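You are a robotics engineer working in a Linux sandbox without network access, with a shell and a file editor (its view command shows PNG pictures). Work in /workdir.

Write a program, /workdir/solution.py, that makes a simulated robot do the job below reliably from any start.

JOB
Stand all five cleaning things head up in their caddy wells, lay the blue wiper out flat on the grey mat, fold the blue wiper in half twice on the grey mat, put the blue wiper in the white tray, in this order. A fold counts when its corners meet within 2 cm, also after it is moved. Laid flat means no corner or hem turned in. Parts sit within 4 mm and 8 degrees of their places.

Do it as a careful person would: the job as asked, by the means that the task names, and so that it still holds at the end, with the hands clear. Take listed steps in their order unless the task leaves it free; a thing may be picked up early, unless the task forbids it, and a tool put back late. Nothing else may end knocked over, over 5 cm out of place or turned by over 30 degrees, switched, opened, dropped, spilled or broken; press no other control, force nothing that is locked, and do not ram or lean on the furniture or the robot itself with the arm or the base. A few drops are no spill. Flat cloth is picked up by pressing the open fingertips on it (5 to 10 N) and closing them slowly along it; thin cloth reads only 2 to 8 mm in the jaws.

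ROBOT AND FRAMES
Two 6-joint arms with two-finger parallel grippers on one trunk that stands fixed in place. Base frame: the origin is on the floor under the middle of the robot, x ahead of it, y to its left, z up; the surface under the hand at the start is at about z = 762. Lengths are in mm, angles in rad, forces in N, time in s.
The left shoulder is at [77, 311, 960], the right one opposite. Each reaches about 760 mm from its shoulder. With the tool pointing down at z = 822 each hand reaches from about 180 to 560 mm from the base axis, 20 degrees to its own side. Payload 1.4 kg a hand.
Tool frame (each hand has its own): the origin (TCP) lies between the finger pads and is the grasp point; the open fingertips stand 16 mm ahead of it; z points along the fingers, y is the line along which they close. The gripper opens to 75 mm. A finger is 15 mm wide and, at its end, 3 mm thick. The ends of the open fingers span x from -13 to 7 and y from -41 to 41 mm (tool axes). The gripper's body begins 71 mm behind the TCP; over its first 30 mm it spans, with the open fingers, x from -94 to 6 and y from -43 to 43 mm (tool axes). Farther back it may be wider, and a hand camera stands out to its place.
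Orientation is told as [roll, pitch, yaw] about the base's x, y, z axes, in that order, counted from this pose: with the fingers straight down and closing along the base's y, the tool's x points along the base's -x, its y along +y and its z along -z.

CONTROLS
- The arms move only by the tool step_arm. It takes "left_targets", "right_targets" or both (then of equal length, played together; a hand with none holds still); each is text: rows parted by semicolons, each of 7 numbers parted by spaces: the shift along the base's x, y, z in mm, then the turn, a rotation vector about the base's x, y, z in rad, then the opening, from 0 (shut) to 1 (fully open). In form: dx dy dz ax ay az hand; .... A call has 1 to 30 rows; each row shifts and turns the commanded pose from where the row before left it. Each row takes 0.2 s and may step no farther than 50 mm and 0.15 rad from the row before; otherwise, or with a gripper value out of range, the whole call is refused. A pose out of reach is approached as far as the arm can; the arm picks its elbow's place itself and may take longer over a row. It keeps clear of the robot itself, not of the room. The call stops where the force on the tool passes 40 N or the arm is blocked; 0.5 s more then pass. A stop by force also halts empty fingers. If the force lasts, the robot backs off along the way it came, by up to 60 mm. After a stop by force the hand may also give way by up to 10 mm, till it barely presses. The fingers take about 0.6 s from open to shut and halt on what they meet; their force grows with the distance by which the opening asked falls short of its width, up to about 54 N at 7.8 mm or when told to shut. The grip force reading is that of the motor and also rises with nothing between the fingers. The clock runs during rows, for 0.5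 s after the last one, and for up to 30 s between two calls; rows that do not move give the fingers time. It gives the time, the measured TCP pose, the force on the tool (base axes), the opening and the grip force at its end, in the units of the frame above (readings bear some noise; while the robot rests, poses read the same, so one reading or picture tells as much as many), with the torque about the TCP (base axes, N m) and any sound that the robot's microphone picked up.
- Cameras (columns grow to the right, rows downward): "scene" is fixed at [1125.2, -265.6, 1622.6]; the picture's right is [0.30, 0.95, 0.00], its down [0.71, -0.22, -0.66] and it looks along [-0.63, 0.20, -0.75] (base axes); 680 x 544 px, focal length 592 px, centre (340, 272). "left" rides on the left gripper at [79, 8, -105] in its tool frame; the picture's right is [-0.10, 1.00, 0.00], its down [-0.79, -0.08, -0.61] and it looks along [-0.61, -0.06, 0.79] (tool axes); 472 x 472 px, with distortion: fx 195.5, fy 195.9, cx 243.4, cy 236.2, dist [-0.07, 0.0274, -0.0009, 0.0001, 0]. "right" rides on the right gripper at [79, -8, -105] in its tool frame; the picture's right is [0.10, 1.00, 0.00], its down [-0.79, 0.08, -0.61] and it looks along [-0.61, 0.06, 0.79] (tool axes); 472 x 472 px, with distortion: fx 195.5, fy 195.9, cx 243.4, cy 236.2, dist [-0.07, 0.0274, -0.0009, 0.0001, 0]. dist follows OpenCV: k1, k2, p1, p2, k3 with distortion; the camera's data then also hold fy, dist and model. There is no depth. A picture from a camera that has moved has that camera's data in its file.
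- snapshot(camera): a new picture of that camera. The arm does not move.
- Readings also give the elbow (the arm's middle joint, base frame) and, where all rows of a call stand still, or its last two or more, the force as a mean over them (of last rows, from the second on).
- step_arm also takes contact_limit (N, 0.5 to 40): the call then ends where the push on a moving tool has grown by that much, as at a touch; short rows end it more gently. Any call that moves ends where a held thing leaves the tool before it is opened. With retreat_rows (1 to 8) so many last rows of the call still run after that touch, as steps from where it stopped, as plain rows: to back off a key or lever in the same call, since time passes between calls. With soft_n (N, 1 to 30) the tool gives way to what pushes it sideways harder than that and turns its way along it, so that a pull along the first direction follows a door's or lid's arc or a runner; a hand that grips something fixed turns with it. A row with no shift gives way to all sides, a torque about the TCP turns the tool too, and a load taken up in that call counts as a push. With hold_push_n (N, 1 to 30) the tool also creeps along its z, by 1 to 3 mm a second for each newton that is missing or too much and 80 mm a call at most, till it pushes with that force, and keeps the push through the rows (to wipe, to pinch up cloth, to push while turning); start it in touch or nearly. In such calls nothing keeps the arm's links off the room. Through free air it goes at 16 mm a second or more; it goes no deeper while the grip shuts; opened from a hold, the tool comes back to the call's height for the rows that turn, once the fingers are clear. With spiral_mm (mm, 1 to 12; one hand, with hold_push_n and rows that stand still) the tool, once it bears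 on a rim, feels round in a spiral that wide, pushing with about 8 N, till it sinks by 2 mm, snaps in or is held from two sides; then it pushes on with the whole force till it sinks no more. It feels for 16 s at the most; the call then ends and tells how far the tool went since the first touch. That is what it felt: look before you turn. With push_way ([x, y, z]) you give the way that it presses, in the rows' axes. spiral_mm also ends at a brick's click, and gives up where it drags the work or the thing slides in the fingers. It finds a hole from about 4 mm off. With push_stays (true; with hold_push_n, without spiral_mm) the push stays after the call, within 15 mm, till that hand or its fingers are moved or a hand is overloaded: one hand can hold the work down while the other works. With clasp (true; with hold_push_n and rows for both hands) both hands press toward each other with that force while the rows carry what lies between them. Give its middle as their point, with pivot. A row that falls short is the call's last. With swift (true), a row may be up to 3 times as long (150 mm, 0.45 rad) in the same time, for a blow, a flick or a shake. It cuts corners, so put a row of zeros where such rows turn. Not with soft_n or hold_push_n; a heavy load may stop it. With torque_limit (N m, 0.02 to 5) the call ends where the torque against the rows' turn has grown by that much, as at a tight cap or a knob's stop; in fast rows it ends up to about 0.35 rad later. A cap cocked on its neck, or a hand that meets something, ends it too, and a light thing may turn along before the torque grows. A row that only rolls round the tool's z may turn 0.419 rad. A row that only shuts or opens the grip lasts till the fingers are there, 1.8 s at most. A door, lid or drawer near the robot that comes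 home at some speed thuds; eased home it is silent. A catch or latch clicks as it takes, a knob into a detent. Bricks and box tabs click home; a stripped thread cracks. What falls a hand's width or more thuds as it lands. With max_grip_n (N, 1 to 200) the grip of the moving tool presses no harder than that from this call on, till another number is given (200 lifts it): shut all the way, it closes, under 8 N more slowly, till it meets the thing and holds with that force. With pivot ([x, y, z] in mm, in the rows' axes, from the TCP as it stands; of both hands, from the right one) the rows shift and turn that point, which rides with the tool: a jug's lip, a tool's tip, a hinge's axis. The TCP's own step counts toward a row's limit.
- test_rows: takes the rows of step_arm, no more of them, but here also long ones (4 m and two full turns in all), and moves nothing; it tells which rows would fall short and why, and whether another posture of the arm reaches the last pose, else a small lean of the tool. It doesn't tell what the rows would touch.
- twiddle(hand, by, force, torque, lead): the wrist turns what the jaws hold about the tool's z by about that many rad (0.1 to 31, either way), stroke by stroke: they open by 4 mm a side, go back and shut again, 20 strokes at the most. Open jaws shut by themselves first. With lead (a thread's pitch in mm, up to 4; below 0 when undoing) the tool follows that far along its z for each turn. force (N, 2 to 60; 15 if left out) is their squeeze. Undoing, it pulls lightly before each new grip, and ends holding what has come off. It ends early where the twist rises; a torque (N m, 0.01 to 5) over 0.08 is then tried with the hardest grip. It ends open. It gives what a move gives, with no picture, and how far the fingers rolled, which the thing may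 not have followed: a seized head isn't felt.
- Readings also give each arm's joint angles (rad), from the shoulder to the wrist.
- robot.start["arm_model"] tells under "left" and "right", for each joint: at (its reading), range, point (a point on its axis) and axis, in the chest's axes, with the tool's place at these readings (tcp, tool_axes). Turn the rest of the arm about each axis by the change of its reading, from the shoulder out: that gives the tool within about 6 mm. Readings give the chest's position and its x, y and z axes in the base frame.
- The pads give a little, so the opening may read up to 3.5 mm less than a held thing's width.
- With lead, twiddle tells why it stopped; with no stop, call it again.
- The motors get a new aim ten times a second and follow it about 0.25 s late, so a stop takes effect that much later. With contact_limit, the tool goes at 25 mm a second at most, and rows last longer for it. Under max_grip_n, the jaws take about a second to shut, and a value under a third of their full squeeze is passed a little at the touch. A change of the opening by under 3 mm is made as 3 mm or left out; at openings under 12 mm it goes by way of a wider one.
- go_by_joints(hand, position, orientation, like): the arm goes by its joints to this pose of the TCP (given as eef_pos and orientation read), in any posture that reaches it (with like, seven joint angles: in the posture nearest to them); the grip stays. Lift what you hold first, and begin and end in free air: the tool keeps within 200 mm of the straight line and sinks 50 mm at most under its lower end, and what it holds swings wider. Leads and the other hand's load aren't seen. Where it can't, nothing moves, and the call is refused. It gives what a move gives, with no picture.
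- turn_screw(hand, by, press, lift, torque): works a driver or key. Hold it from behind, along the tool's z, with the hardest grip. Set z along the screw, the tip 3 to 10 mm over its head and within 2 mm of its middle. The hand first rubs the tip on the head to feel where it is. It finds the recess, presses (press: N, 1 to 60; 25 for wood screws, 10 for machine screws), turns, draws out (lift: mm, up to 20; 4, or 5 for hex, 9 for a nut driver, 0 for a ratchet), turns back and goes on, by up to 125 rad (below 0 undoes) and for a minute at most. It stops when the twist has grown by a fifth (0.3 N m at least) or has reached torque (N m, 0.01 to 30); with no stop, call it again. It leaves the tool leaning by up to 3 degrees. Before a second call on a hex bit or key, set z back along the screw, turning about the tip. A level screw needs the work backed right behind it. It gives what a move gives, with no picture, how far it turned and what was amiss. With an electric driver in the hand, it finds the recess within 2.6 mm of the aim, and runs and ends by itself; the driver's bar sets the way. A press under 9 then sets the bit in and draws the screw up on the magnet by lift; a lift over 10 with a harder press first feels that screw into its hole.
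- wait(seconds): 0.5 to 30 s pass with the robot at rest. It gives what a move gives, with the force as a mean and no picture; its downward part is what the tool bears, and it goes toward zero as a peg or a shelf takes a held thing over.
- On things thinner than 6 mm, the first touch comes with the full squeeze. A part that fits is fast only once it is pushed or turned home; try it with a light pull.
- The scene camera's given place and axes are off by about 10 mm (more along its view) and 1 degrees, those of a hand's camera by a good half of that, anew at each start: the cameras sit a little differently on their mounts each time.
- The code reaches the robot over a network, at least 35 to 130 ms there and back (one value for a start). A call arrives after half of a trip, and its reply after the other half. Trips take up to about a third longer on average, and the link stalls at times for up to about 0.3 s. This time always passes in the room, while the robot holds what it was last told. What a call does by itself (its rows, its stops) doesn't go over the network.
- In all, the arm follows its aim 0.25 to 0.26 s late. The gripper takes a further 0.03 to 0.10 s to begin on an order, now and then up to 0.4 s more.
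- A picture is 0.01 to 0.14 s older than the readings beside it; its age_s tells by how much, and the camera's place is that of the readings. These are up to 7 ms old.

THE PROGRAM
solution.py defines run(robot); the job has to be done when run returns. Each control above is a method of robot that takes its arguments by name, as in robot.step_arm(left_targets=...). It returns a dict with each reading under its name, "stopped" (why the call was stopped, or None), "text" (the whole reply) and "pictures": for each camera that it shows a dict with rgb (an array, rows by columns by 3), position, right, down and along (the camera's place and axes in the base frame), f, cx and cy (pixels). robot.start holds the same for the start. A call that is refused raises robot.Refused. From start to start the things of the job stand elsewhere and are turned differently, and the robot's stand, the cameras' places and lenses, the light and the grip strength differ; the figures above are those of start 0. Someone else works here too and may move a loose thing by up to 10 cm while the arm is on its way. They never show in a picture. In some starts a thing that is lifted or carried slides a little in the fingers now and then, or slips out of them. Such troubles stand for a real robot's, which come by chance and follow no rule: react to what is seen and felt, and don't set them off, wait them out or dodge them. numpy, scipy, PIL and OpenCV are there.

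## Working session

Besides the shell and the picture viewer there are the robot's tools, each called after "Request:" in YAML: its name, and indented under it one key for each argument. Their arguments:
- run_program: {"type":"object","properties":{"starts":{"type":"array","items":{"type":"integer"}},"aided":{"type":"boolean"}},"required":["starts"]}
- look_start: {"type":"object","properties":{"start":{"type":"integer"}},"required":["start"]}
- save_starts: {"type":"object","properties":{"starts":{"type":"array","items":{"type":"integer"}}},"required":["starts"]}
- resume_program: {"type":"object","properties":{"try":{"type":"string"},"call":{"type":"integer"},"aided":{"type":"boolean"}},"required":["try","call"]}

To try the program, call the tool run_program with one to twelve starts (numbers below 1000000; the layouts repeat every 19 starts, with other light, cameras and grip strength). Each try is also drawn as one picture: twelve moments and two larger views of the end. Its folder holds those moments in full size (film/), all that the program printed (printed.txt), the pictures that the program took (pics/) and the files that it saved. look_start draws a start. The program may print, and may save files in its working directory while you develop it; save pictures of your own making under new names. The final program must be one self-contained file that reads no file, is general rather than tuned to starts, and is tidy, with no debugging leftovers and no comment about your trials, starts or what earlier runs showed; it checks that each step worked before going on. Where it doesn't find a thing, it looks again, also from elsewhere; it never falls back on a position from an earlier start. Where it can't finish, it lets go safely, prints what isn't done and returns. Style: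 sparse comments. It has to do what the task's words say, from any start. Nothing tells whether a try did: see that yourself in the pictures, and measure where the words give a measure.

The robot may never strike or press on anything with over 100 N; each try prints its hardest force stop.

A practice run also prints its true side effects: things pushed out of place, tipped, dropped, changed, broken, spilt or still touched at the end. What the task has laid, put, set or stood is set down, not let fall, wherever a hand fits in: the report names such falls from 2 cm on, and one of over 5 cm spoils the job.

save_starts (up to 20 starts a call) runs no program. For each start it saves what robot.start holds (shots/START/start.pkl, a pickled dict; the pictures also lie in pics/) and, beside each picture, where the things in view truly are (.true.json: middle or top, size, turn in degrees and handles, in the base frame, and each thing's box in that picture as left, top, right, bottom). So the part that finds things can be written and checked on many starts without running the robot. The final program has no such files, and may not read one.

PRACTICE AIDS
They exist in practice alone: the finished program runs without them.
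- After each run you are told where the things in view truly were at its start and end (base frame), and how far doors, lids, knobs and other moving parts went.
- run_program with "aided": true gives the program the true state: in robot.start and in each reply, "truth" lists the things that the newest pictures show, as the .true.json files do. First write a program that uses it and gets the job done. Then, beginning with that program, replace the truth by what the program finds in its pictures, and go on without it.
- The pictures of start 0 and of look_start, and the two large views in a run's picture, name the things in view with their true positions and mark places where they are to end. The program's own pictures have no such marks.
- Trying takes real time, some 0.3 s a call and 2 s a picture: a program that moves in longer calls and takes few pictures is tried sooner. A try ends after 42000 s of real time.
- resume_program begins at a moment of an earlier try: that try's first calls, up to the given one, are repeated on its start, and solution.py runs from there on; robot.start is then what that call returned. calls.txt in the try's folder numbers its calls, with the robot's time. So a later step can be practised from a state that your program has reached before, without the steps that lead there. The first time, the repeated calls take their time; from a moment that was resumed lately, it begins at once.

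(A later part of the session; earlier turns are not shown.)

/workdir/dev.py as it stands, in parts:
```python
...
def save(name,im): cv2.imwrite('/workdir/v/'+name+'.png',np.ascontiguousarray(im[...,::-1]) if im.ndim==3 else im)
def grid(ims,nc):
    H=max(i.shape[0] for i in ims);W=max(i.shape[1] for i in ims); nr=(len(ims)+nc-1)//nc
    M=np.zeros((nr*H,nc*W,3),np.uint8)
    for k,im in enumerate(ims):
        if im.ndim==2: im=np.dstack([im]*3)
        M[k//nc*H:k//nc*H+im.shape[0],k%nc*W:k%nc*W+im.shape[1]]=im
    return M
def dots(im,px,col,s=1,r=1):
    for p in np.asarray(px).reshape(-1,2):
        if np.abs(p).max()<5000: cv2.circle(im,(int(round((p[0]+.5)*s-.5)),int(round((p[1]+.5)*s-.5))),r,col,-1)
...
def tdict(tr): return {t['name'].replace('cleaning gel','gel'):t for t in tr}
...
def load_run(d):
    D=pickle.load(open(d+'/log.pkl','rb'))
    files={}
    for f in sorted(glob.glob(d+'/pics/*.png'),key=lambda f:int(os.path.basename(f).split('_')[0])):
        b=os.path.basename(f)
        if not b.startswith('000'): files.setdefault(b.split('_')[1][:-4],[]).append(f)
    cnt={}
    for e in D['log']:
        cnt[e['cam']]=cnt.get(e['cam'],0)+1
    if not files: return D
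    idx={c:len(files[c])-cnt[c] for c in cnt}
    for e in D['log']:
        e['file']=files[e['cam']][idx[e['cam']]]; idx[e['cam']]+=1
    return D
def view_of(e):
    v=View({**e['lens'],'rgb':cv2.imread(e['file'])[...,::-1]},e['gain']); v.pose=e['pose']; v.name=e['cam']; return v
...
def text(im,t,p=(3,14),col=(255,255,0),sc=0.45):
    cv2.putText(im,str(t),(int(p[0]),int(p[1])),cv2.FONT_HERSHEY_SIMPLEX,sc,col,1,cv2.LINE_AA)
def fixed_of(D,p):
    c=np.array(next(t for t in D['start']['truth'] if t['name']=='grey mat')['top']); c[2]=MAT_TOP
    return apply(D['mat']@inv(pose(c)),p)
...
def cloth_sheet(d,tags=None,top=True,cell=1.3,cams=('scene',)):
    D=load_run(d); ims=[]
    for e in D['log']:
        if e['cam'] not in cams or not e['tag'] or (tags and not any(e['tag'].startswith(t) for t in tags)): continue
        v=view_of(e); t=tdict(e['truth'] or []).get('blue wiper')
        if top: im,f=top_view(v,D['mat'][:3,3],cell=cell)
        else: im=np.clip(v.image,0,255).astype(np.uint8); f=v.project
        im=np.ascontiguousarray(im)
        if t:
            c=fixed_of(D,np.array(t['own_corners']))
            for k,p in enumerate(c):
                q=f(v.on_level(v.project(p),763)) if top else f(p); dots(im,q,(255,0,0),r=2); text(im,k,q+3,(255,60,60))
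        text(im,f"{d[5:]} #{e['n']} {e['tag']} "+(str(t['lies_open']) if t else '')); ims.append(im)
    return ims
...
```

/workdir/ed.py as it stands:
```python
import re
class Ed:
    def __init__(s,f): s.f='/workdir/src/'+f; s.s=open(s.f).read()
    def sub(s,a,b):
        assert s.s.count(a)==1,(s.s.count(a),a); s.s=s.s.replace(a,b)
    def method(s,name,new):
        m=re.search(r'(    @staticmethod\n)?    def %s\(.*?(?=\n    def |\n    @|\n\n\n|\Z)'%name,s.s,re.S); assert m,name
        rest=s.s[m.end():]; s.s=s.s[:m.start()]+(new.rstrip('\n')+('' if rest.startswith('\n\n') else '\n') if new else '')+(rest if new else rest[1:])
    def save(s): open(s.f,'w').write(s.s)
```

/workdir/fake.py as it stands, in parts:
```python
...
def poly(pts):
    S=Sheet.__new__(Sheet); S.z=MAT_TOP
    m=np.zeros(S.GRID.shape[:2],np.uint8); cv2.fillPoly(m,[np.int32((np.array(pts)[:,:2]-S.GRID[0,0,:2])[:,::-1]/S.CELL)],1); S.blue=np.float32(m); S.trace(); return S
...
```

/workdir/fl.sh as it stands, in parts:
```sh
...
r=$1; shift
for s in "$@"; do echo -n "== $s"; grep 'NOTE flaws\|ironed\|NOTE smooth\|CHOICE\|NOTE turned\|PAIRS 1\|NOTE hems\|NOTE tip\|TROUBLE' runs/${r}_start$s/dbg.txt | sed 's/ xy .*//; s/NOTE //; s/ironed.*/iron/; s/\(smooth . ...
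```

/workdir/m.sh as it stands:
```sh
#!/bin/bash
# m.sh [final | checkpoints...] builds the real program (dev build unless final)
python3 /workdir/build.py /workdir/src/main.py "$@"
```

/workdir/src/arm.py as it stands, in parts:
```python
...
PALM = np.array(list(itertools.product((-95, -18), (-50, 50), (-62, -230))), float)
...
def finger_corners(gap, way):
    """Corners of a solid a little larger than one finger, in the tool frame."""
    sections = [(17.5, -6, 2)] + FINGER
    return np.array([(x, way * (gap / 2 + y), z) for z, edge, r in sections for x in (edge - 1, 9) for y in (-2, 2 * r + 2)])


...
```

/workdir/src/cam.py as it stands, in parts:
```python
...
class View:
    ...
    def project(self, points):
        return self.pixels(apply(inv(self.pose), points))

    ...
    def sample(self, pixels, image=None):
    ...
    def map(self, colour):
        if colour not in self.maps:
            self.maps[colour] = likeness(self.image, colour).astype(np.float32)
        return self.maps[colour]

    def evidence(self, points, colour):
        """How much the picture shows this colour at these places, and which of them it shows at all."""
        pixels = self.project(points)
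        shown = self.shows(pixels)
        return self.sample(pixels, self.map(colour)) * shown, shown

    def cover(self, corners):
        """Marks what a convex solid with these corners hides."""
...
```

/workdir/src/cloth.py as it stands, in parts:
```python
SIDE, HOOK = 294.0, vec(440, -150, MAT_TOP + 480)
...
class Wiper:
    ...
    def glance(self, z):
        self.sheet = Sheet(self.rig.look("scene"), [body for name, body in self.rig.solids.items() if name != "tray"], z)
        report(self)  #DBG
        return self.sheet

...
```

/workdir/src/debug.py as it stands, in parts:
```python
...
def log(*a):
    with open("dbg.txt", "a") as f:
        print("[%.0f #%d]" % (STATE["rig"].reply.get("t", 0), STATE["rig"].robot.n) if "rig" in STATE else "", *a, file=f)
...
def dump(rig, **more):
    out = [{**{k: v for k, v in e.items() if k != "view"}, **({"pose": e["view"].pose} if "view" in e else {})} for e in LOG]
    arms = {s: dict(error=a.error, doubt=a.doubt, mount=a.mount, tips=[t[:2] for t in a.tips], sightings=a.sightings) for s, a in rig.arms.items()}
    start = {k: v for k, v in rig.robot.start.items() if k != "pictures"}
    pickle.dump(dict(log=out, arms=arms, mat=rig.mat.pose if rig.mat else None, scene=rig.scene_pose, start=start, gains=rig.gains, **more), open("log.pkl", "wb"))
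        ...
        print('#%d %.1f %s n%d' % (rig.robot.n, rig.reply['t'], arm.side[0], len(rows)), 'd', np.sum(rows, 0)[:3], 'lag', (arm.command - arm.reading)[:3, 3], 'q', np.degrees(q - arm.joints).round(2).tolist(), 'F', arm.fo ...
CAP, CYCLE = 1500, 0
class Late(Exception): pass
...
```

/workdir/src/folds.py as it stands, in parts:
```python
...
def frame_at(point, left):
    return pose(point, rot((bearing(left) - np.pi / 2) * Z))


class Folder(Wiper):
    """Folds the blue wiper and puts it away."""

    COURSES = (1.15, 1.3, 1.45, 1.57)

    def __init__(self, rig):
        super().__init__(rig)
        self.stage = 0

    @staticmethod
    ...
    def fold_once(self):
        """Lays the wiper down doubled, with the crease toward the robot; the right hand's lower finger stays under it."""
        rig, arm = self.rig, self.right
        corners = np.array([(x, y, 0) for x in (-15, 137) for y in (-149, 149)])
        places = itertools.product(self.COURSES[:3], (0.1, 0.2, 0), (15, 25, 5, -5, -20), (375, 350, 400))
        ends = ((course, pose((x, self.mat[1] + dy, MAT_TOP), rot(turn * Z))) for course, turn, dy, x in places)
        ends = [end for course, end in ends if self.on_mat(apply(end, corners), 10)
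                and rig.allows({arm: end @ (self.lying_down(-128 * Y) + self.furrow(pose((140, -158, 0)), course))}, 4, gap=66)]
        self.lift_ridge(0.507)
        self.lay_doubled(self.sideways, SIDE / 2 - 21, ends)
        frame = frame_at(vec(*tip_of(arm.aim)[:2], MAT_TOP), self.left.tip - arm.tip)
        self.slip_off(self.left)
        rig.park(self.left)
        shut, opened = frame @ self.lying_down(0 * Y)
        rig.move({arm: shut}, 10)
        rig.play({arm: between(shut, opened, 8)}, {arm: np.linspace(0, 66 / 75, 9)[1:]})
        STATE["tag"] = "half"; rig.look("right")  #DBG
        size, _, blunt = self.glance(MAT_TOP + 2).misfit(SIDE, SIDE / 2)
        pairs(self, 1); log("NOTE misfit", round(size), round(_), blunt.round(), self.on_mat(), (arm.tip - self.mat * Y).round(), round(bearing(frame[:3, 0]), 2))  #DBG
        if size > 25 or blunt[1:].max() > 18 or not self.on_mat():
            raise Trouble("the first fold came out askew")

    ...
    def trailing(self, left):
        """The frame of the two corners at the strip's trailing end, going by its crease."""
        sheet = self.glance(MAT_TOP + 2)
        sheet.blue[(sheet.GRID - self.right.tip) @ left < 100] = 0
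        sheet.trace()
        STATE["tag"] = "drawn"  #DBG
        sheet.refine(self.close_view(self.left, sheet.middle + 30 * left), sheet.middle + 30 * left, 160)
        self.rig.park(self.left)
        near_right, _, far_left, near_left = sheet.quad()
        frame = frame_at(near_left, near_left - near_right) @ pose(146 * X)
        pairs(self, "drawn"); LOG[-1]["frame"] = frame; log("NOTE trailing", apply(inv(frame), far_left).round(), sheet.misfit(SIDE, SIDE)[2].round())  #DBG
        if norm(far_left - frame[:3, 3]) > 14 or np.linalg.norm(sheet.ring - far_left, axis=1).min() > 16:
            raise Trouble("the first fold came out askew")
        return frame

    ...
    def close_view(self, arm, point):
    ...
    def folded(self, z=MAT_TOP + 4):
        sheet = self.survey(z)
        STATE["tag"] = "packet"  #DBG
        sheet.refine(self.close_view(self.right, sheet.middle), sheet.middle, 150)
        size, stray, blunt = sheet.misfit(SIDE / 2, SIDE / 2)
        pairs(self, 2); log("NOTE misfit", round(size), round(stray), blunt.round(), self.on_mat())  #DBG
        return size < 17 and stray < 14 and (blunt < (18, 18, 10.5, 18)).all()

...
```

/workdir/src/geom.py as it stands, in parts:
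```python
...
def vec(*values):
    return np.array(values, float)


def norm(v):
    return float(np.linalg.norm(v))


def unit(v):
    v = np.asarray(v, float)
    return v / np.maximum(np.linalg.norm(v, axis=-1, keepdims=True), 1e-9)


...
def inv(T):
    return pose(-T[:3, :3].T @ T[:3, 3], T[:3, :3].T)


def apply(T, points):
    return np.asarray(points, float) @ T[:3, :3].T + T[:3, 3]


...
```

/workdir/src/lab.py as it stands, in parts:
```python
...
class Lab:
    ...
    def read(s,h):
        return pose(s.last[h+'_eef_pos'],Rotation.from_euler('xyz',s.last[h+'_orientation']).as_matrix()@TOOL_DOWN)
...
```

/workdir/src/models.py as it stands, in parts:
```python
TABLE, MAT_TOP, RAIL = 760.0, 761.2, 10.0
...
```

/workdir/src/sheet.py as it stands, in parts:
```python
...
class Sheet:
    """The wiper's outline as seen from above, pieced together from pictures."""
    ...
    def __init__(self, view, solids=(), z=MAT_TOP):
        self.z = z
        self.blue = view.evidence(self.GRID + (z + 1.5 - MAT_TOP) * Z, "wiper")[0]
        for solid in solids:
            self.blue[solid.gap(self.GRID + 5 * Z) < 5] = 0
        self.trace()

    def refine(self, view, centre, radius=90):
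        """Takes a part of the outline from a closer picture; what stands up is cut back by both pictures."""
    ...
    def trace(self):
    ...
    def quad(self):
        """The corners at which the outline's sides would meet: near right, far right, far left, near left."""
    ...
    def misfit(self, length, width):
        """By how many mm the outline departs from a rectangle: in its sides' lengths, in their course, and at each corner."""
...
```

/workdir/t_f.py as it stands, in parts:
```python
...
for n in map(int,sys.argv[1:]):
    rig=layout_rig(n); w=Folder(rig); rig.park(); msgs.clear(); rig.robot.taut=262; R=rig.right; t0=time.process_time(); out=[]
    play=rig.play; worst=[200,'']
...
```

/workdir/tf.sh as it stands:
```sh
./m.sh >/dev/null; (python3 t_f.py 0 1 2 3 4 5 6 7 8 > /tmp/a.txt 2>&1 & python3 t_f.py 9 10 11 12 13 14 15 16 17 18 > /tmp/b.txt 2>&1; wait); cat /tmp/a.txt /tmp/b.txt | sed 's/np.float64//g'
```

```bash
cd /workdir; grep 'NOTE\|SURVEY\|TROUBLE' runs/134_start138/dbg.txt | sed 's/misfit.* D / D /' | cut -c1-150
```

```text
[671 #374] SURVEY open 0.93 area 0.94  D [255. 406. 286. 271. 368. 285.] z [ 2. 20.  9.  4.] top 781.0
[684 #382] NOTE flaws 22 6 [ 6.  1.  5. 12.] [ 6.  3.  2. 20.] [3.6 3.5 3.8 4.8] true [10.  4.  7. 36.]
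[700 #392] SURVEY open 0.93 area 0.95  D [271. 407. 286. 280. 387. 285.] z [ 2. 18.  9.  4.] top 779.0
[712 #400] NOTE flaws 20 6 [6. 1. 6. 1.] [ 6.  3.  3. 10.] [3.6 3.5 3.9 3.7] true [10.  4.  6. 20.]
[732 #414] SURVEY open 0.95 area 0.96  D [273. 409. 285. 279. 387. 290.] z [ 2. 19.  9.  4.] top 780.0
[745 #422] NOTE flaws 14 8 [7. 1. 8. 1.] [ 6.  1.  8. 12.] [3.7 3.5 3.8 3.6] true [10.  4.  9. 23.]
[784 #449] SURVEY open 0.89 area 0.90  D [240. 362. 289. 207. 349. 279.] z [ 3. 17.  2.  4.] top 785.0
[796 #457] NOTE flaws 60 17 [19.  6. 16. 12.] [18.  7. 18.  2.] [3.5 3.5 3.7 4.3] true [43.  8. 17. 48.]
```

```bash
cd /workdir
grep -v 'register\|NOTE\|SURVEY' runs/134_start138/dbg.txt | tail -7 | cut -c1-120; W=300 python3 cv.py 4 300 134_138:425-450/lifted,hang,down,opened,survey
```

```text
[724 #409] lifted left GAP 1.8
[748 #426] refined [array([-0. , -1.1,  0. ]), array([4.7, 4.5, 0. ])]
[753 #429] pressed right [1.9 0.2 1.3] [ 0.3 -0.2 12.3]
[753 #429] pressed left [ 2.5 -1.   1.6] [ 1.1 -0.4 10.1]
[757 #433] lifted right GAP 2.1
[757 #434] lifted left GAP 1.8
[763 #438] span 203 [-2.5 -3.  -2.3] [2.5 4.3 0.8]
```

View /workdir/v/a.png

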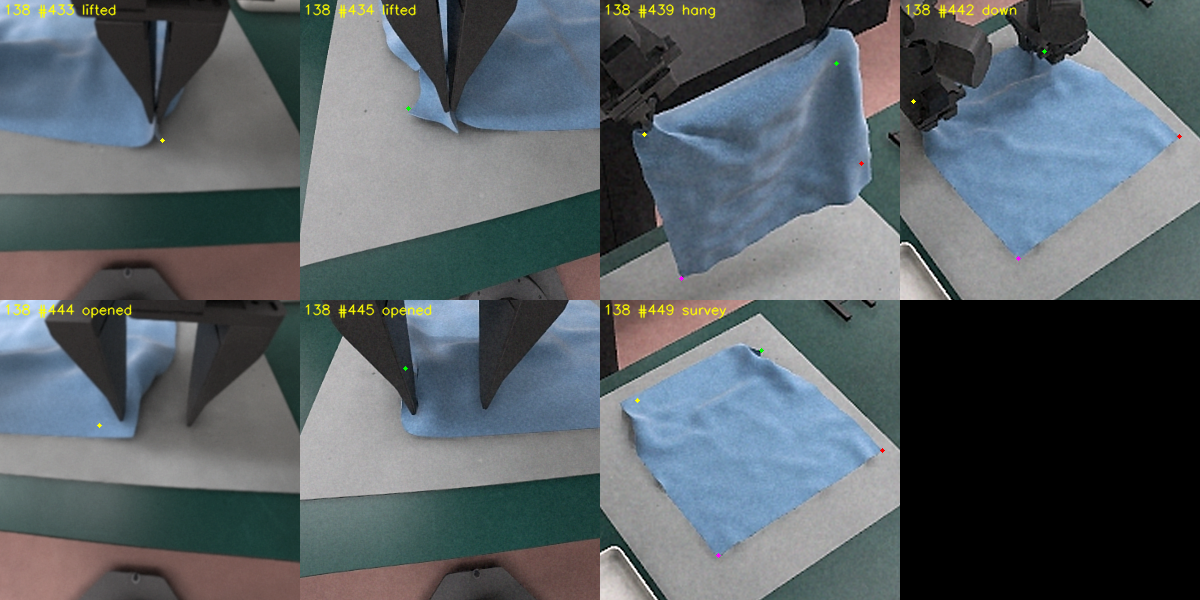

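```bash
cd /workdir && cat > /tmp/e.py <<'EOF'
from ed import Ed
e=Ed('sheet.py')
e.sub('''self.blue = view.evidence(self.GRID + (z + 1.5 - MAT_TOP) * Z, "wiper")[0]''','''self.blue, self.shown = view.evidence(self.GRID + (z + 1.5 - MAT_TOP) * Z, "wiper")''')
e.save()
e=Ed('folds.py')
e.sub("""        size, _, blunt = self.glance(MAT_TOP + 2).misfit(SIDE, SIDE / 2)
""","""        sheet = self.glance(MAT_TOP + 2)
        expected = (np.abs(apply(inv(frame), sheet.GRID)[..., :2] - (62, 127)) < (SIDE / 4, SIDE / 2)).all(-1)
        sheet.blue[expected & ~sheet.shown] = 1
        sheet.trace()
        size, _, blunt = sheet.misfit(SIDE, SIDE / 2)
""")
e.save()
EOF
PYTHONPATH=. python3 /tmp/e.py; cat > t_17.py <<'EOF'
# collects the packet close views with their truth
exec(open('dev.py').read())
out=[]
for d in sorted(glob.glob('runs/1[2-9][0-9]_start*')):
    if not os.path.exists(d+'/log.pkl') or not os.path.isdir(d+'/pics'): continue
    D=load_run(d); L=D['log']
    for i,e in enumerate(L):
        if e['tag']=='packet' and L[i-1]['tag']=='survey' and 'file' in e:
            t=tdict(L[i-1]['truth'] or []).get('blue wiper')
            if not t: continue
            c=fixed_of(D,np.array(t['own_corners'])); tray=c[:,1].mean()<D['mat'][1,3]-190
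            out.append(dict(run=d[5:].replace('start',''),n=e['n'],tray=tray,c=c,scene={k:v for k,v in L[i-1].items() if k!='truth'},close={k:v for k,v in e.items() if k!='truth'}))
pickle.dump(out,open('packets.pkl','wb')); print(len(out),sum(o['tray'] for o in out))
EOF
python3 t_17.py; sed -n '/def look/,/^    def [a-z]*(self, arm/p' src/rig.py | head -60
```

```text
121 59
    def look(self, camera):
        picture = self.robot.snapshot(camera=camera)["pictures"][camera]
        view = View(picture, self.gains[camera])
        view.name = camera
        if camera in self.arms:
            arm = self.arms[camera]
            view.pose = arm.pose @ arm.true_mount()
            for corners in (PALM, finger_corners(arm.gap, -1), finger_corners(arm.gap, 1)):
                view.cover(apply(arm.pose, corners))
        elif self.scene_pose is not None:
            view.pose = self.scene_pose
        for arm in self.arms.values():
            if arm.side != camera and self.scene_pose is not None:
                view.cover_balls(*arm.balls(arm.pose))
        record(self, view, picture)  #DBG
        return view

    def balance(self, view):
        ticks = np.linspace(-0.9, 0.9, 25)
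        points = apply(self.mat.pose, np.stack(np.meshgrid(*np.outer(MAT_HALF, ticks), [0]), -1).reshape(-1, 3))
        pixels = view.project(points)
        colours = view.sample(pixels[view.shows(pixels)])
        colours = colours[likeness(colours, "white") > 0.1]
        if len(colours) > 40:
            grey = np.median(colours, 0)
            self.gains[view.name] = self.gains[view.name] * (140 if view.name == "scene" else grey[1]) / grey

    def find_mat(self):
        """Finds the mat, which then is the landmark for all cameras."""
        view = self.look("scene")
        self.mat = Body(MAT, find_square(view, "white", MAT_HALF, MAT_TOP))
        self.balance(view)
        view, fits = self.look("scene"), []
        for shift in (0, 35 * X, -35 * X, 35 * Y, -35 * Y):
            mat = Body(MAT, shifted(self.mat.pose, shift), spread_of((15, 15, 0.01), (0.001, 0.001, 4)))
            view.pose, view.spread = view.told, spread_of(10, 0.7)
            align([view], [mat], (14, 8, 4, 2, 2))
            fits.append((mat.share, mat.pose, view.pose))
            if mat.share > 0.75:
                break
        share, self.mat.pose, place = max(fits, key=lambda fit: fit[0])
        log("mat share %.2f" % share, len(fits))  #DBG
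        self.scene_pose = place if share > 0.5 else None
        return share > 0.5

    def learn(self, arm):
```

```bash
cd /workdir && cat > t_18.py <<'EOF'
# packet close views: outline numbers and true corner places in the outline's frame
exec(open('dev.py').read())
P=pickle.load(open('packets.pkl','rb'))
for o in P:
    z=TABLE+8 if o['tray'] else MAT_TOP+4
    try:
        S=Sheet(view_of(o['scene']),(),z); q0=S.quad(); e=o['close']; v=view_of(e)
        if e['cam']!='scene':
            for corners in (PALM, finger_corners(75,-1), finger_corners(75,1)): v.cover(apply(e['tools']['right'],corners))
        S.refine(v,S.middle,150)
    except Trouble: o['bad']=1; continue
    q=S.quad(); o['q']=q; o['q0']=q0; o['z']=z; o['misfit']=S.misfit(SIDE/2,SIDE/2); o['ring']=S.ring
    o['d']=np.linalg.norm(o['c'][:,None]-o['c'],axis=2).max()
    s,st,b=o['misfit']; o['pass']=s<17 and st<14 and (b<(18,18,10.5,18)).all()
    F=frame_at(q[2],q[2]-q[1]); o['rel']=apply(inv(F),o['c']); o['F']=F
pickle.dump(P,open('packets2.pkl','wb'))
P=[o for o in P if 'q' in o]
for tray in (0,1):
    Q=[o for o in P if o['tray']==tray]
    print('tray' if tray else 'mat',{(p,g):sum(o['pass']==p and (o['d']<=20)==g for o in Q) for p in (True,False) for g in (True,False)})
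    print(' d of passed',sorted(round(o['d']) for o in Q if o['pass']))
    for o in Q:
        if o['pass'] and o['d']>17 or not o['pass'] and o['d']<17:
            r=o['rel'][np.argsort(o['rel'][:,2])]
            print(' ',o['run'],o['n'],'P' if o['pass'] else 'R',round(o['d']),np.linalg.norm(np.roll(o['q'],-1,0)-o['q'],axis=1).round().astype(int),round(o['misfit'][1]),o['misfit'][2].round().astype(int),r[:,:2].round().astype(int).tolist())
EOF
python3 t_18.py | tr -d ','
```

```text
mat {(True True): np.int64(44) (True False): np.int64(12) (False True): np.int64(0) (False False): np.int64(6)}
 d of passed [5 6 7 7 7 7 7 7 7 8 8 8 8 9 9 9 10 10 10 11 11 11 12 12 12 12 12 12 12 12 12 13 13 13 14 14 14 14 14 16 17 17 18 20 21 21 23 24 28 28 29 31 32 34 42 56]
  121_101 378 P 17 [150 145 145 148] 3 [3 1 5 4] [[1 5] [0 -12] [2 -11] [-9 -7]]
  121_101 806 P 20 [153 143 142 151] 4 [5 1 2 7] [[3 -13] [0 5] [5 -9] [-6 -4]]
  121_96 649 P 32 [148 156 148 153] 4 [3 0 4 7] [[-3 -23] [-3 -29] [-2 3] [1 -10]]
  122_100 470 P 42 [144 148 146 150] 3 [3 2 7 5] [[2 -3] [-3 1] [-28 -33] [-3 -8]]
  122_123 325 P 56 [149 156 141 152] 3 [3 4 5 4] [[4 -25] [4 -24] [2 1] [-18 -50]]
  122_123 469 P 23 [151 145 148 148] 3 [ 3  1  2 11] [[-3 -7] [-4 -5] [-3 -1] [-8 -7]]
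  122_127 655 P 34 [149 147 140 147] 3 [ 1  1  2 10] [[-17 -31] [-7 1] [0 -17] [-9 -7]]
  122_127 823 P 21 [149 150 141 149] 3 [1 1 2 2] [[-4 -20] [0 -16] [-8 -2] [-7 -6]]
  122_131 589 P 24 [145 147 145 151] 1 [ 3  3  0 11] [[-12 -15] [2 4] [1 3] [0 -3]]
  122_131 760 P 28 [147 143 150 154] 2 [ 2  3  2 11] [[-19 -12] [-3 8] [2 3] [4 1]]
  127_136 330 P 18 [147 144 149 148] 4 [3 1 9 5] [[-3 3] [3 -9] [5 -9] [-10 2]]
  127_139 356 P 29 [149 141 146 152] 3 [3 1 4 8] [[6 -2] [-1 2] [-21 8] [-4 -6]]
  127_141 984 P 28 [146 149 149 152] 2 [3 1 6 5] [[-3 -18] [-2 5] [-1 -23] [-12 -13]]
  127_147 461 P 21 [153 144 150 153] 4 [ 2  1  2 10] [[-6 -14] [2 5] [-4 -9] [-1 -1]]
  127_151 798 P 31 [148 146 143 143] 2 [3 3 2 1] [[4 -1] [1 -2] [1 2] [-16 -18]]
tray {(True True): np.int64(41) (True False): np.int64(2) (False True): np.int64(11) (False False): np.int64(5)}
 d of passed [5 5 6 6 6 6 6 6 7 7 7 7 7 7 7 8 8 8 9 10 10 10 10 11 11 11 11 12 12 12 12 12 13 13 13 13 14 17 18 18 19 26 26]
  121_101 405 P 17 [151 146 147 151] 3 [4 9 4 3] [[2 1] [0 -15] [2 -16] [-9 -7]]
  121_101 833 P 18 [146 149 145 145] 4 [3 1 4 3] [[4 -11] [1 3] [6 -10] [-6 -6]]
  121_102 356 R 8 [148 141 140 124] 3 [2 6 2 4] [[8 5] [8 2] [6 2] [4 -1]]
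  121_102 364 R 8 [147 141 141 123] 3 [2 6 2 4] [[7 4] [8 2] [5 2] [3 -2]]
  121_96 853 R 10 [144 137 152 110] 6 [4 4 7 7] [[-3 3] [-1 0] [0 -5] [-3 -6]]
  121_96 861 R 10 [142 135 152 109] 7 [4 2 7 7] [[-3 3] [-1 0] [0 -5] [-3 -5]]
  121_99 651 R 8 [140 144 146 111] 5 [ 4  6  3 12] [[5 -3] [10 -1] [7 -8] [11 -6]]
  121_99 659 R 8 [138 143 147 109] 5 [ 3  5  4 13] [[4 -3] [9 -2] [6 -8] [10 -6]]
  122_118 411 R 8 [151 148 144 102] 5 [4 6 3 4] [[8 -2] [9 -3] [5 -1] [1 -3]]
  122_118 419 R 8 [151 148 144 102] 5 [4 6 3 4] [[9 -2] [9 -3] [6 -1] [1 -3]]
  122_123 496 P 19 [147 147 146 144] 3 [0 2 1 6] [[0 -4] [0 -4] [1 0] [-4 -5]]
  122_131 615 R 11 [134 148 145 103] 3 [4 9 1 7] [[6 -5] [6 1] [4 2] [3 -8]]
  122_131 623 R 11 [133 148 145 103] 3 [4 9 2 7] [[6 -5] [7 1] [5 2] [4 -8]]
  125_82 468 R 16 [153 140 151 117] 4 [3 1 3 8] [[3 -1] [2 -4] [0 -9] [-8 -12]]
  127_136 353 P 18 [143 148 148 141] 1 [2 2 9 3] [[4 -6] [-4 3] [6 -7] [-10 1]]
  127_139 379 P 26 [147 147 144 144] 2 [1 8 7 3] [[6 -4] [2 -2] [-18 6] [-4 -8]]
  127_149 860 P 26 [137 152 150 149] 6 [ 3  3  4 10] [[4 3] [6 1] [-1 -23] [-1 -20]]
```

```bash
cd /workdir && for x in 121_96:649 122_100:470 122_123:325 122_123:469 122_127:655 122_127:823 122_131:589 122_131:760 127_139:356 127_141:984 127_147:461 127_151:798; do r=${x%:*}; n=${x#*:}; echo -n "$x "; grep 'PAIRS [12d]\|TROUBLE\|DONE\|NOTE quad' runs/${r/_/_start}/dbg.txt | sed 's/ xy .*//; s/ [lr] reach.*//; s/NOTE quad \[\[[^]]*\], \[[^]]*\], \(\[[^]]*\]\).*/Q\1/; s/TROUBLE SETBACK the/!/; s/PAIRS //; s/\. */ /g' | awk -v n=$n '{m=$2; gsub(/[#\]]/,"",m); if (m+0>n-50 && m+0<n+36) {$1="";$2=""; printf "|%s", $0}}' | tr -s ' '; echo; done
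```

```text
121_96:649 | 1 [8 9 ]| drawn [10 9 ]| 2 [32 26 13 6 21 15 ]| Q[2, 23]| 2 [23 16 11 12 15 13 ]| ! blue wiper doesn't lie folded in the tray| 2 [23 16 11 12 15 13 ]
122_100:470 | 1 [ 4 42 ]| drawn [ 5 42 ]| 2 [12 10 36 7 42 42 ]| Q[-1, 9]| 2 [ 9 9 10 2 2 1 ]| NOTE DONE
122_123:325 | 1 [ 2 53 ]| drawn [ 1 41 ]| 2 [ 1 26 35 25 35 56 ]| Q[-5, 19]| ! second fold came out askew
122_123:469 | 1 [9 4 ]| drawn [6 5 ]| 2 [11 15 12 5 19 23 ]| Q[2, 2]| 2 [ 7 11 11 4 16 19 ]| NOTE DONE
122_127:655 | 1 [23 9 ]| drawn [23 25 ]| 2 [19 25 22 22 34 34 ]| Q[-1, 14]| ! second fold came out askew
122_127:823 | 1 [ 6 18 ]| drawn [ 6 15 ]| 2 [ 6 19 16 21 17 4 ]| Q[0, 13]| ! second fold came out askew| TROUBLE LATE
122_131:589 | 1 [23 3 ]| drawn [23 9 ]| 2 [24 11 4 19 23 8 ]| Q[4, 7]| 2 [ 6 11 4 7 8 10 ]| ! blue wiper doesn't lie folded in the tray| 2 [ 6 11 4 7 8 10 ]
122_131:760 | 1 [25 9 ]| drawn [25 6 ]| 2 [25 12 7 28 27 6 ]| Q[3, -3]| 2 [ 4 12 7 13 9 5 ]| NOTE DONE
127_139:356 | 1 [23 17 ]| drawn [22 9 ]| 2 [21 8 8 29 22 10 ]| Q[1, -4]| 2 [22 4 8 26 20 10 ]| NOTE DONE
127_141:984 | 1 [ 7 25 ]| drawn [ 8 30 ]| 2 [ 5 23 19 28 21 26 ]| Q[5, 13]| ! second fold came out askew| TROUBLE LATE
127_147:461 | 1 [13 7 ]| drawn [16 6 ]| 2 [16 21 8 6 10 16 ]| Q[4, 4]| 2 [4 8 7 5 5 9 ]| NOTE DONE
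127_151:798 | 1 [ 6 27 ]| drawn [ 6 28 ]| 2 [ 3 5 31 5 28 29 ]| Q[-3, 1]| 2 [ 2 3 31 3 29 30 ]| ! blue wiper doesn't lie folded in the tray| 2 [ 2 3 31 3 29 30 ]
```

```bash
cd /workdir && cat > t_19.py <<'EOF'
# rectified packet views
exec(open('dev.py').read())
P=pickle.load(open('packets2.pkl','rb')); ims=[]
for a in sys.argv[1:]:
    o=next(o for o in P if f"{o['run']}:{o['n']}"==a); v=view_of(o['close']); t=np.arange(15,-160,-0.6)
    G=apply(o['F'],np.stack(np.meshgrid(t,t,[o['z']+1.5-MAT_TOP],indexing='ij'),-1)[:,:,0]); im=v.sample(v.project(G)); m=np.median(im[60:220,60:220,2])
    im=np.clip((im/m-0.45)*330,0,255).astype(np.uint8); dots(im,(15-o['rel'][:,1::-1])/0.6,(255,0,0)); text(im,a); ims.append(im)
save('a',grid(ims,4))
EOF
python3 t_19.py 127_149:860 127_139:379 127_141:984 122_127:823 127_136:353 121_101:405 122_123:496 127_151:798
```

```text
(no output)
```

View /workdir/v/a.png

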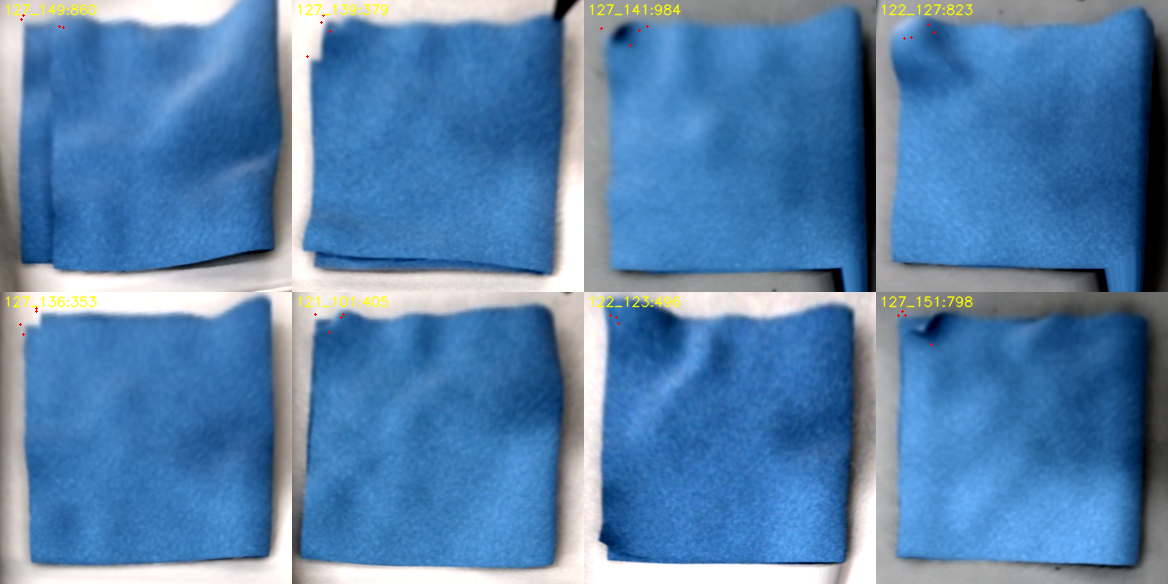

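```bash
cd /workdir && cat > t_20.py <<'EOF'
# step-line detector on packets
exec(open('dev.py').read())
P=[o for o in pickle.load(open('packets2.pkl','rb')) if 'q' in o and o['pass']]; R=[]
def ledge(view,a,b,z):
    inward=np.cross(Z,unit(b-a)); s=np.linspace(0.08,0.8,40)
    ends=np.array([(p,p+d) for p in range(13,45) for d in range(-16,17,2) if p+d>6])
    depth=ends[:,:1]+(ends[:,1:]-ends[:,:1])*s
    inward*=np.sign(inward@(o['q'].mean(0)-a))
    pts=a+s[:,None]*(b-a)+(depth[...,None,None]+vec(-4,0,3)[:,None])[...,:,:].transpose(2,0,1,3)*inward+(z+1.5-MAT_TOP)*Z
    I=np.log(view.sample(view.project(pts)).sum(-1))
    k=np.median(np.minimum(I[0],I[2])-I[1],axis=1); k2=np.median((I[0]+I[2])/2-I[1],axis=1)
    return k2.max()*100,ends[k2.argmax()]
for o in P:
    v=view_of(o['close']); q=o['q']; top=o['rel'][o['rel'][:,2].argmax()]
    a=ledge(v,q[2],q[3],o['z']); b=ledge(v,q[2],q[1],o['z'])
    t=np.arange(-3,-32,-1.); G=apply(o['F'],np.stack(np.meshgrid(t,t,[o['z']+1.5-MAT_TOP],indexing='ij'),-1)[:,:,0]); I=v.sample(v.project(G))[...,2]
    R.append((a[0],b[0],I.min()/np.median(I),f"{o['run']}:{o['n']} {'T' if o['tray'] else 'M'} d{o['d']:.0f} top {top[:2].round()} left {a[0]:.1f} {a[1]} far {b[0]:.1f} {b[1]} dark {I.min()/np.median(I):.2f}"))
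for k,sg in ((0,-1),(1,-1),(2,1)):
    for r in sorted(R,key=lambda r:sg*r[k])[:(6,4,12)[k]]: print(r[3])
    print()
EOF
python3 t_20.py
```

```text
127_149:860 T d26 top [ -1. -20.] left 5.4 [14 18] far 0.5 [15 19] dark 0.91
122_115:493 T d13 top [ 1. -2.] left 1.7 [44 48] far 0.9 [43 33] dark 0.88
121_102:753 T d10 top [-3. -1.] left 1.7 [26 10] far 0.7 [19 27] dark 0.91
121_107:507 T d12 top [-3.  4.] left 1.6 [18 16] far 0.7 [28 20] dark 0.90
121_102:726 M d14 top [2. 1.] left 1.6 [23 15] far 0.8 [43 39] dark 0.92
121_107:670 T d11 top [-9. -1.] left 1.5 [20 14] far 0.8 [19 13] dark 0.85

122_123:325 M d56 top [-18. -50.] left 1.5 [39 31] far 1.7 [27 31] dark 0.83
127_143:391 T d7 top [-11.   1.] left 1.0 [17 17] far 1.3 [22 22] dark 0.95
122_127:823 M d21 top [-7. -6.] left 0.8 [24 36] far 1.1 [24 36] dark 0.87
122_114:374 M d12 top [-1.  2.] left 1.0 [23 17] far 1.1 [25 29] dark 0.94

127_151:798 M d31 top [-16. -18.] left 1.3 [21 21] far 1.0 [29 25] dark 0.58
127_141:984 M d28 top [-12. -13.] left 0.5 [13 27] far 0.6 [29 29] dark 0.58
127_140:383 T d11 top [-4. -3.] left 0.8 [35 23] far 1.1 [27 33] dark 0.70
122_127:655 M d34 top [-9. -7.] left 0.8 [13 15] far 0.9 [41 45] dark 0.74
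121_101:833 T d18 top [-6. -6.] left 1.1 [28 22] far 0.9 [27 13] dark 0.74
127_140:360 M d11 top [-1. -3.] left 1.0 [13 29] far 1.0 [26 32] dark 0.79
122_123:469 M d23 top [-8. -7.] left 1.4 [41 53] far 1.0 [15 27] dark 0.79
121_101:563 M d14 top [-2. -5.] left 0.8 [13 21] far 1.0 [22 28] dark 0.81
122_123:496 T d19 top [-4. -5.] left 1.4 [41 49] far 1.0 [17 17] dark 0.81
122_111:517 M d8 top [ 1. -4.] left 1.3 [37 53] far 0.7 [23  7] dark 0.81
121_101:588 T d14 top [-0. -7.] left 1.2 [29 15] far 1.0 [40 26] dark 0.81
122_123:325 M d56 top [-18. -50.] left 1.5 [39 31] far 1.7 [27 31] dark 0.83
```

```bash
cd /workdir
cat t_6.py; python3 t_6.py 127 2>/dev/null | cut -c1-150 | tail -16
```

```text
# scoop outcome vs outer layer's offset at the middle of the crease
exec(open('dev.py').read())
import re
rows=[]
for d in sorted(sum([glob.glob('runs/%s_*'%r) for r in sys.argv[1:]],[])):
    if not os.path.exists(d+'/log.pkl'): continue
    D=load_run(d); L=D['log']; W=lambda e: tdict(e['truth'] or []).get('blue wiper'); own=lambda e:fixed_of(D,np.array(W(e)['own_corners']))
    for i,e in enumerate(L):
        if e['tag']=='gate' and L[i-1]['tag']!='gate':
            try:
                h=next(x for x in L[i::-1] if x['tag']=='half' and x['cam']=='scene'); c0=own(h); o=np.argsort(c0[:,1]); T,B=o[:2],o[2:]
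                pairs_=[(t,b) for t in T for b in B if (t-b)%2]; t,b=min(pairs_,key=lambda p:c0[p[0],2]+c0[p[1],2])
                p,u,s=[next(x for x in L[i::-1] if x['tag']==t) for t in ('packet','under','shut')]; f=next(x for x in L[i:] if x['tag']=='packet')
                c=own(p); R=frame_at(Z,c0[B].mean(0)-c0[T].mean(0))[:3,:3]; v=(c[t]-c[b])@R
                if abs(v[1])<25: rows.append((v[1]+v[0]/2,'%s %3s %d outer(%3.0f,%3.0f) top %2.0f -> under %2.0f moved %2.0f gap %.1f open %.2f top %2.0f'%(d[5:8],d[14:],e['n'],*v[:2],W(p)['top_z']-762,W(u)['top_z']-762,(own(u)-c)[B].mean(0)[1],s['gaps']['right'],W(f)['lies_open'],W(f)['top_z']-764)))
            except Exception as x: pass
for m,r in sorted(rows): print('%3.0f'%m,r)
-28 127 151 812 outer(-18,-19) top 17 -> under 32 moved 11 gap 3.2 open 0.24 top 27
 -9 127 139 368 outer( -3, -8) top 19 -> under 25 moved  0 gap 2.6 open 0.26 top 18
 -6 127 149 849 outer( -0, -6) top 15 -> under 19 moved 42 gap 1.9 open 0.27 top 20
 -4 127 143 380 outer( -4, -2) top 13 -> under 24 moved  1 gap 3.0 open 0.27 top 12
  0 127 145 547 outer(  5, -2) top 12 -> under 24 moved  0 gap 2.4 open 0.27 top 13
  1 127 140 372 outer( -5,  4) top 14 -> under 25 moved  1 gap 3.0 open 0.26 top 13
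  4 127 136 342 outer(-13, 11) top 16 -> under 24 moved  1 gap 3.0 open 0.26 top 16
  8 127 142 355 outer(  0,  8) top 19 -> under 26 moved 32 gap 3.8 open 0.26 top 16
 16 127 147 473 outer(  4, 14) top 19 -> under 21 moved 46 gap 2.5 open 0.26 top 18
```

```bash
cd /workdir && cat > /tmp/e.py <<'EOF'
from ed import Ed
e=Ed('folds.py')
e.sub('''class Folder(Wiper):''','''def top_falls_short(view, corners):
    """Whether a shadow on the packet shows the top layer's hem well inside the left edge, or its corner turned in."""
    frame = frame_at(corners[2], np.cross(Z, corners[2] - corners[3]))
    shade = lambda x, y: np.log(1 + view.sample(view.project(apply(frame, -x[..., None] * X - y[..., None] * Y))).sum(-1))
    runs = np.linspace(12, 118, 40)
    lines = np.array([depth + slope * runs for depth in range(13, 45) for slope in np.linspace(-0.1, 0.1, 15) if depth + 147 * slope > 6])
    line = np.median((shade(runs, lines - 4) + shade(runs, lines + 3)) / 2 - shade(runs, lines), axis=1).max()
    corner = shade(*np.mgrid[3:32, 3:32])
    log("NOTE shadows %.3f %.2f" % (line, np.median(corner) - corner.min()))  #DBG
    return line > 0.03 or np.median(corner) - corner.min() > 0.45


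class Folder(Wiper):''')
e.sub("""        sheet.refine(self.close_view(self.right, sheet.middle), sheet.middle, 150)
        size, stray, blunt = sheet.misfit(SIDE / 2""","""        view = self.close_view(self.right, sheet.middle)
        sheet.refine(view, sheet.middle, 150)
        size, stray, blunt = sheet.misfit(SIDE / 2""")
e.sub("(blunt < (18, 18, 10.5, 18)).all()","(blunt < (18, 18, 10.5, 18)).all() and not top_falls_short(view, sheet.quad() + (z + 1.5 - MAT_TOP) * Z)")
e.save()
EOF
PYTHONPATH=. python3 /tmp/e.py; cat > t_21.py <<'EOF'
exec(open('dev.py').read())
P=[o for o in pickle.load(open('packets2.pkl','rb')) if 'q' in o and o['pass']]; R=[]
def log(s): R.append((*map(float,s.split()[2:]),o['run'],o['n'],round(o['d'])))
for o in P: top_falls_short(view_of(o['close']),o['q']+(o['z']+1.5-MAT_TOP)*Z)
print(sorted(R)[::-1][:5]); print(sorted(R,key=lambda r:-r[1])[:7])
EOF
python3 t_21.py; sed -i 's/S=Sheet.__new__(Sheet); S.z=MAT_TOP/S=Sheet.__new__(Sheet); S.z=MAT_TOP; S.shown=np.ones(S.GRID.shape[:2],bool)/' fake.py; sed -i 's/taut=262/taut=256/' t_f.py; ./tf.sh | cut -c1-150
```

```text
[(0.049, 0.1, '127_149', 860, 26), (0.018, 0.14, '122_115', 493, 13), (0.018, 0.12, '121_102', 753, 10), (0.018, 0.11, '121_102', 726, 14), (0.016, 0.17, '121_107', 670, 11)]
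[(0.014, 0.59, '127_151', 798, 31), (0.005, 0.54, '127_141', 984, 28), (0.009, 0.37, '127_140', 383, 11), (0.012, 0.33, '121_101', 833, 18), (0.007, 0.33, '122_127', 655, 34), (0.011, 0.25, '122_123', 469, 23), (0.009, 0.25, '127_140', 360, 11)]
Traceback (most recent call last):
  File "/workdir/t_f.py", line 29, in <module>
    setg(g); w.fold_again(); out.append([m[5:32] for m in msgs if 'NOTE pin' in m or 'course' in m])
             ~~~~~~~~~~~~^^
  File "<string>", line 141, in fold_again
  File "<string>", line 163, in folded
  File "<string>", line 17, in top_falls_short
  File "<string>", line 14, in <lambda>
AttributeError: 'NoneType' object has no attribute 'sample'
Traceback (most recent call last):
  File "/workdir/t_f.py", line 29, in <module>
    setg(g); w.fold_again(); out.append([m[5:32] for m in msgs if 'NOTE pin' in m or 'course' in m])
             ~~~~~~~~~~~~^^
  File "<string>", line 141, in fold_again
  File "<string>", line 163, in folded
  File "<string>", line 17, in top_falls_short
  File "<string>", line 14, in <lambda>
AttributeError: 'NoneType' object has no attribute 'sample'
```

```bash
cd /workdir && echo 'top_falls_short=lambda *a:False' >> fake.py; ./tf.sh | cut -c1-125; sed -i 's/^CAP, CYCLE = 1500, 0/CAP, CYCLE = 2200, 0/' src/debug.py; ./m.sh; rm -rf old/src_135; cp -r src old/src_135
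```

```text
0 ok [455. -50.] [(0.2, (364.0), (25.0)), ['course 1.15 back 0 x -66 22']] ['.] 1 -38 0.85 0.95'] [1, 'two'] 2
1 ok [ 455. -100.] [(0.1, (348.0), (19.0)), ['course 1.15 back 0 x -65 23']] ['] -3 -46 0.85 0.65'] [9, 'tray'] 3
2 ok [405. -50.] [(0.2, (364.0), (25.0)), ['course 1.15 back 0 x -66 22']] ['.78] 4 -45 1.0 1.1'] [1, 'two'] 3
3 ok [405.  50.] [(0.1, (348.0), (19.0)), ['course 1.15 back 50 x -64 2']] ['38] 0 -40 1.0 1.05'] [10, 'tray'] 3
4 ok [505.  50.] [(0.1, (374.0), (19.0)), ['course 1.15 back 70 x -64 2']] ['8] -2 -44 0.85 0.9'] [8, 'tray'] 3
5 ok [505.   0.] [(0.1, (374.0), (19.0)), ['course 1.15 back 10 x -64 2']] ['.] 1 -38 0.85 0.95'] [8, 'tray'] 3
6 ok [405.   0.] [(0.1, (374.0), (29.0)), ['course 1.15 back 30 x -64 2']] ['7] -2 -44 1.0 1.05'] [2, 'two'] 3
7 ok [405. 100.] [(0.2, (388.0), (25.0)), ['course 1.15 back 130 x -64 ']] ['] -8 -52 0.85 0.95'] [1, 'two'] 3
8 ok [455.  50.] [(0.1, (374.0), (19.0)), ['course 1.15 back 70 x -64 2']] ['19] 1 -40 1.0 1.05'] [3, 'two'] 3
9 ok [455. 100.] [(0.1, (374.0), (19.0)), ['course 1.15 back 120 x -63 ']] ['19] 1 -40 1.15 1.2'] [1, 'two'] 3
10 ok [455.   0.] [(0.1, (374.0), (29.0)), ['course 1.15 back 30 x -64 2']] ['] -1 -43 0.85 0.95'] [3, 'two'] 3
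11 ok [405.   0.] [(0.1, (374.0), (19.0)), ['course 1.15 back 10 x -64 2']] ['6] -2 -44 0.85 0.9'] [1, 'two'] 3
12 ok [405.  50.] [(0.1, (348.0), (29.0)), ['course 1.15 back 60 x -64 2']] ['14] -5 -47 1.0 1.1'] [1, 'two'] 3
13 ok [505.   0.] [(0.1, (374.0), (19.0)), ['course 1.15 back 10 x -64 2']] ['91] 6 -47 0.85 0.9'] [8, 'tray'] 3
14 ok [405.  50.] [(0.1, (350.0), (29.0)), ['course 1.15 back 60 x -64 2']] ['19] 0 -40 1.15 1.2'] [2, 'two'] 3
15 ok [455.  50.] [(0.1, (374.0), (19.0)), ['course 1.15 back 70 x -64 2']] ['1] 0 -42 0.85 0.95'] [8, 'tray'] 3
16 ok [ 505. -100.] [(0.1, (374.0), (19.0)), ['course 1.15 back 0 x -65 23']] ['.] 1 -38 0.85 0.75'] [7, 'tray'] 2
17 ok [405. -50.] [(0.1, (348.0), (29.0)), ['course 1.15 back 0 x -64 23']] ['] -5 -48 0.85 0.85'] [1, 'two'] 3
18 ok [ 455. -100.] [(0.1, (348.0), (19.0)), ['course 1.15 back 0 x -65 23']] ['.7] 4 -44 0.85 0.9'] [8, 'tray'] 3
```

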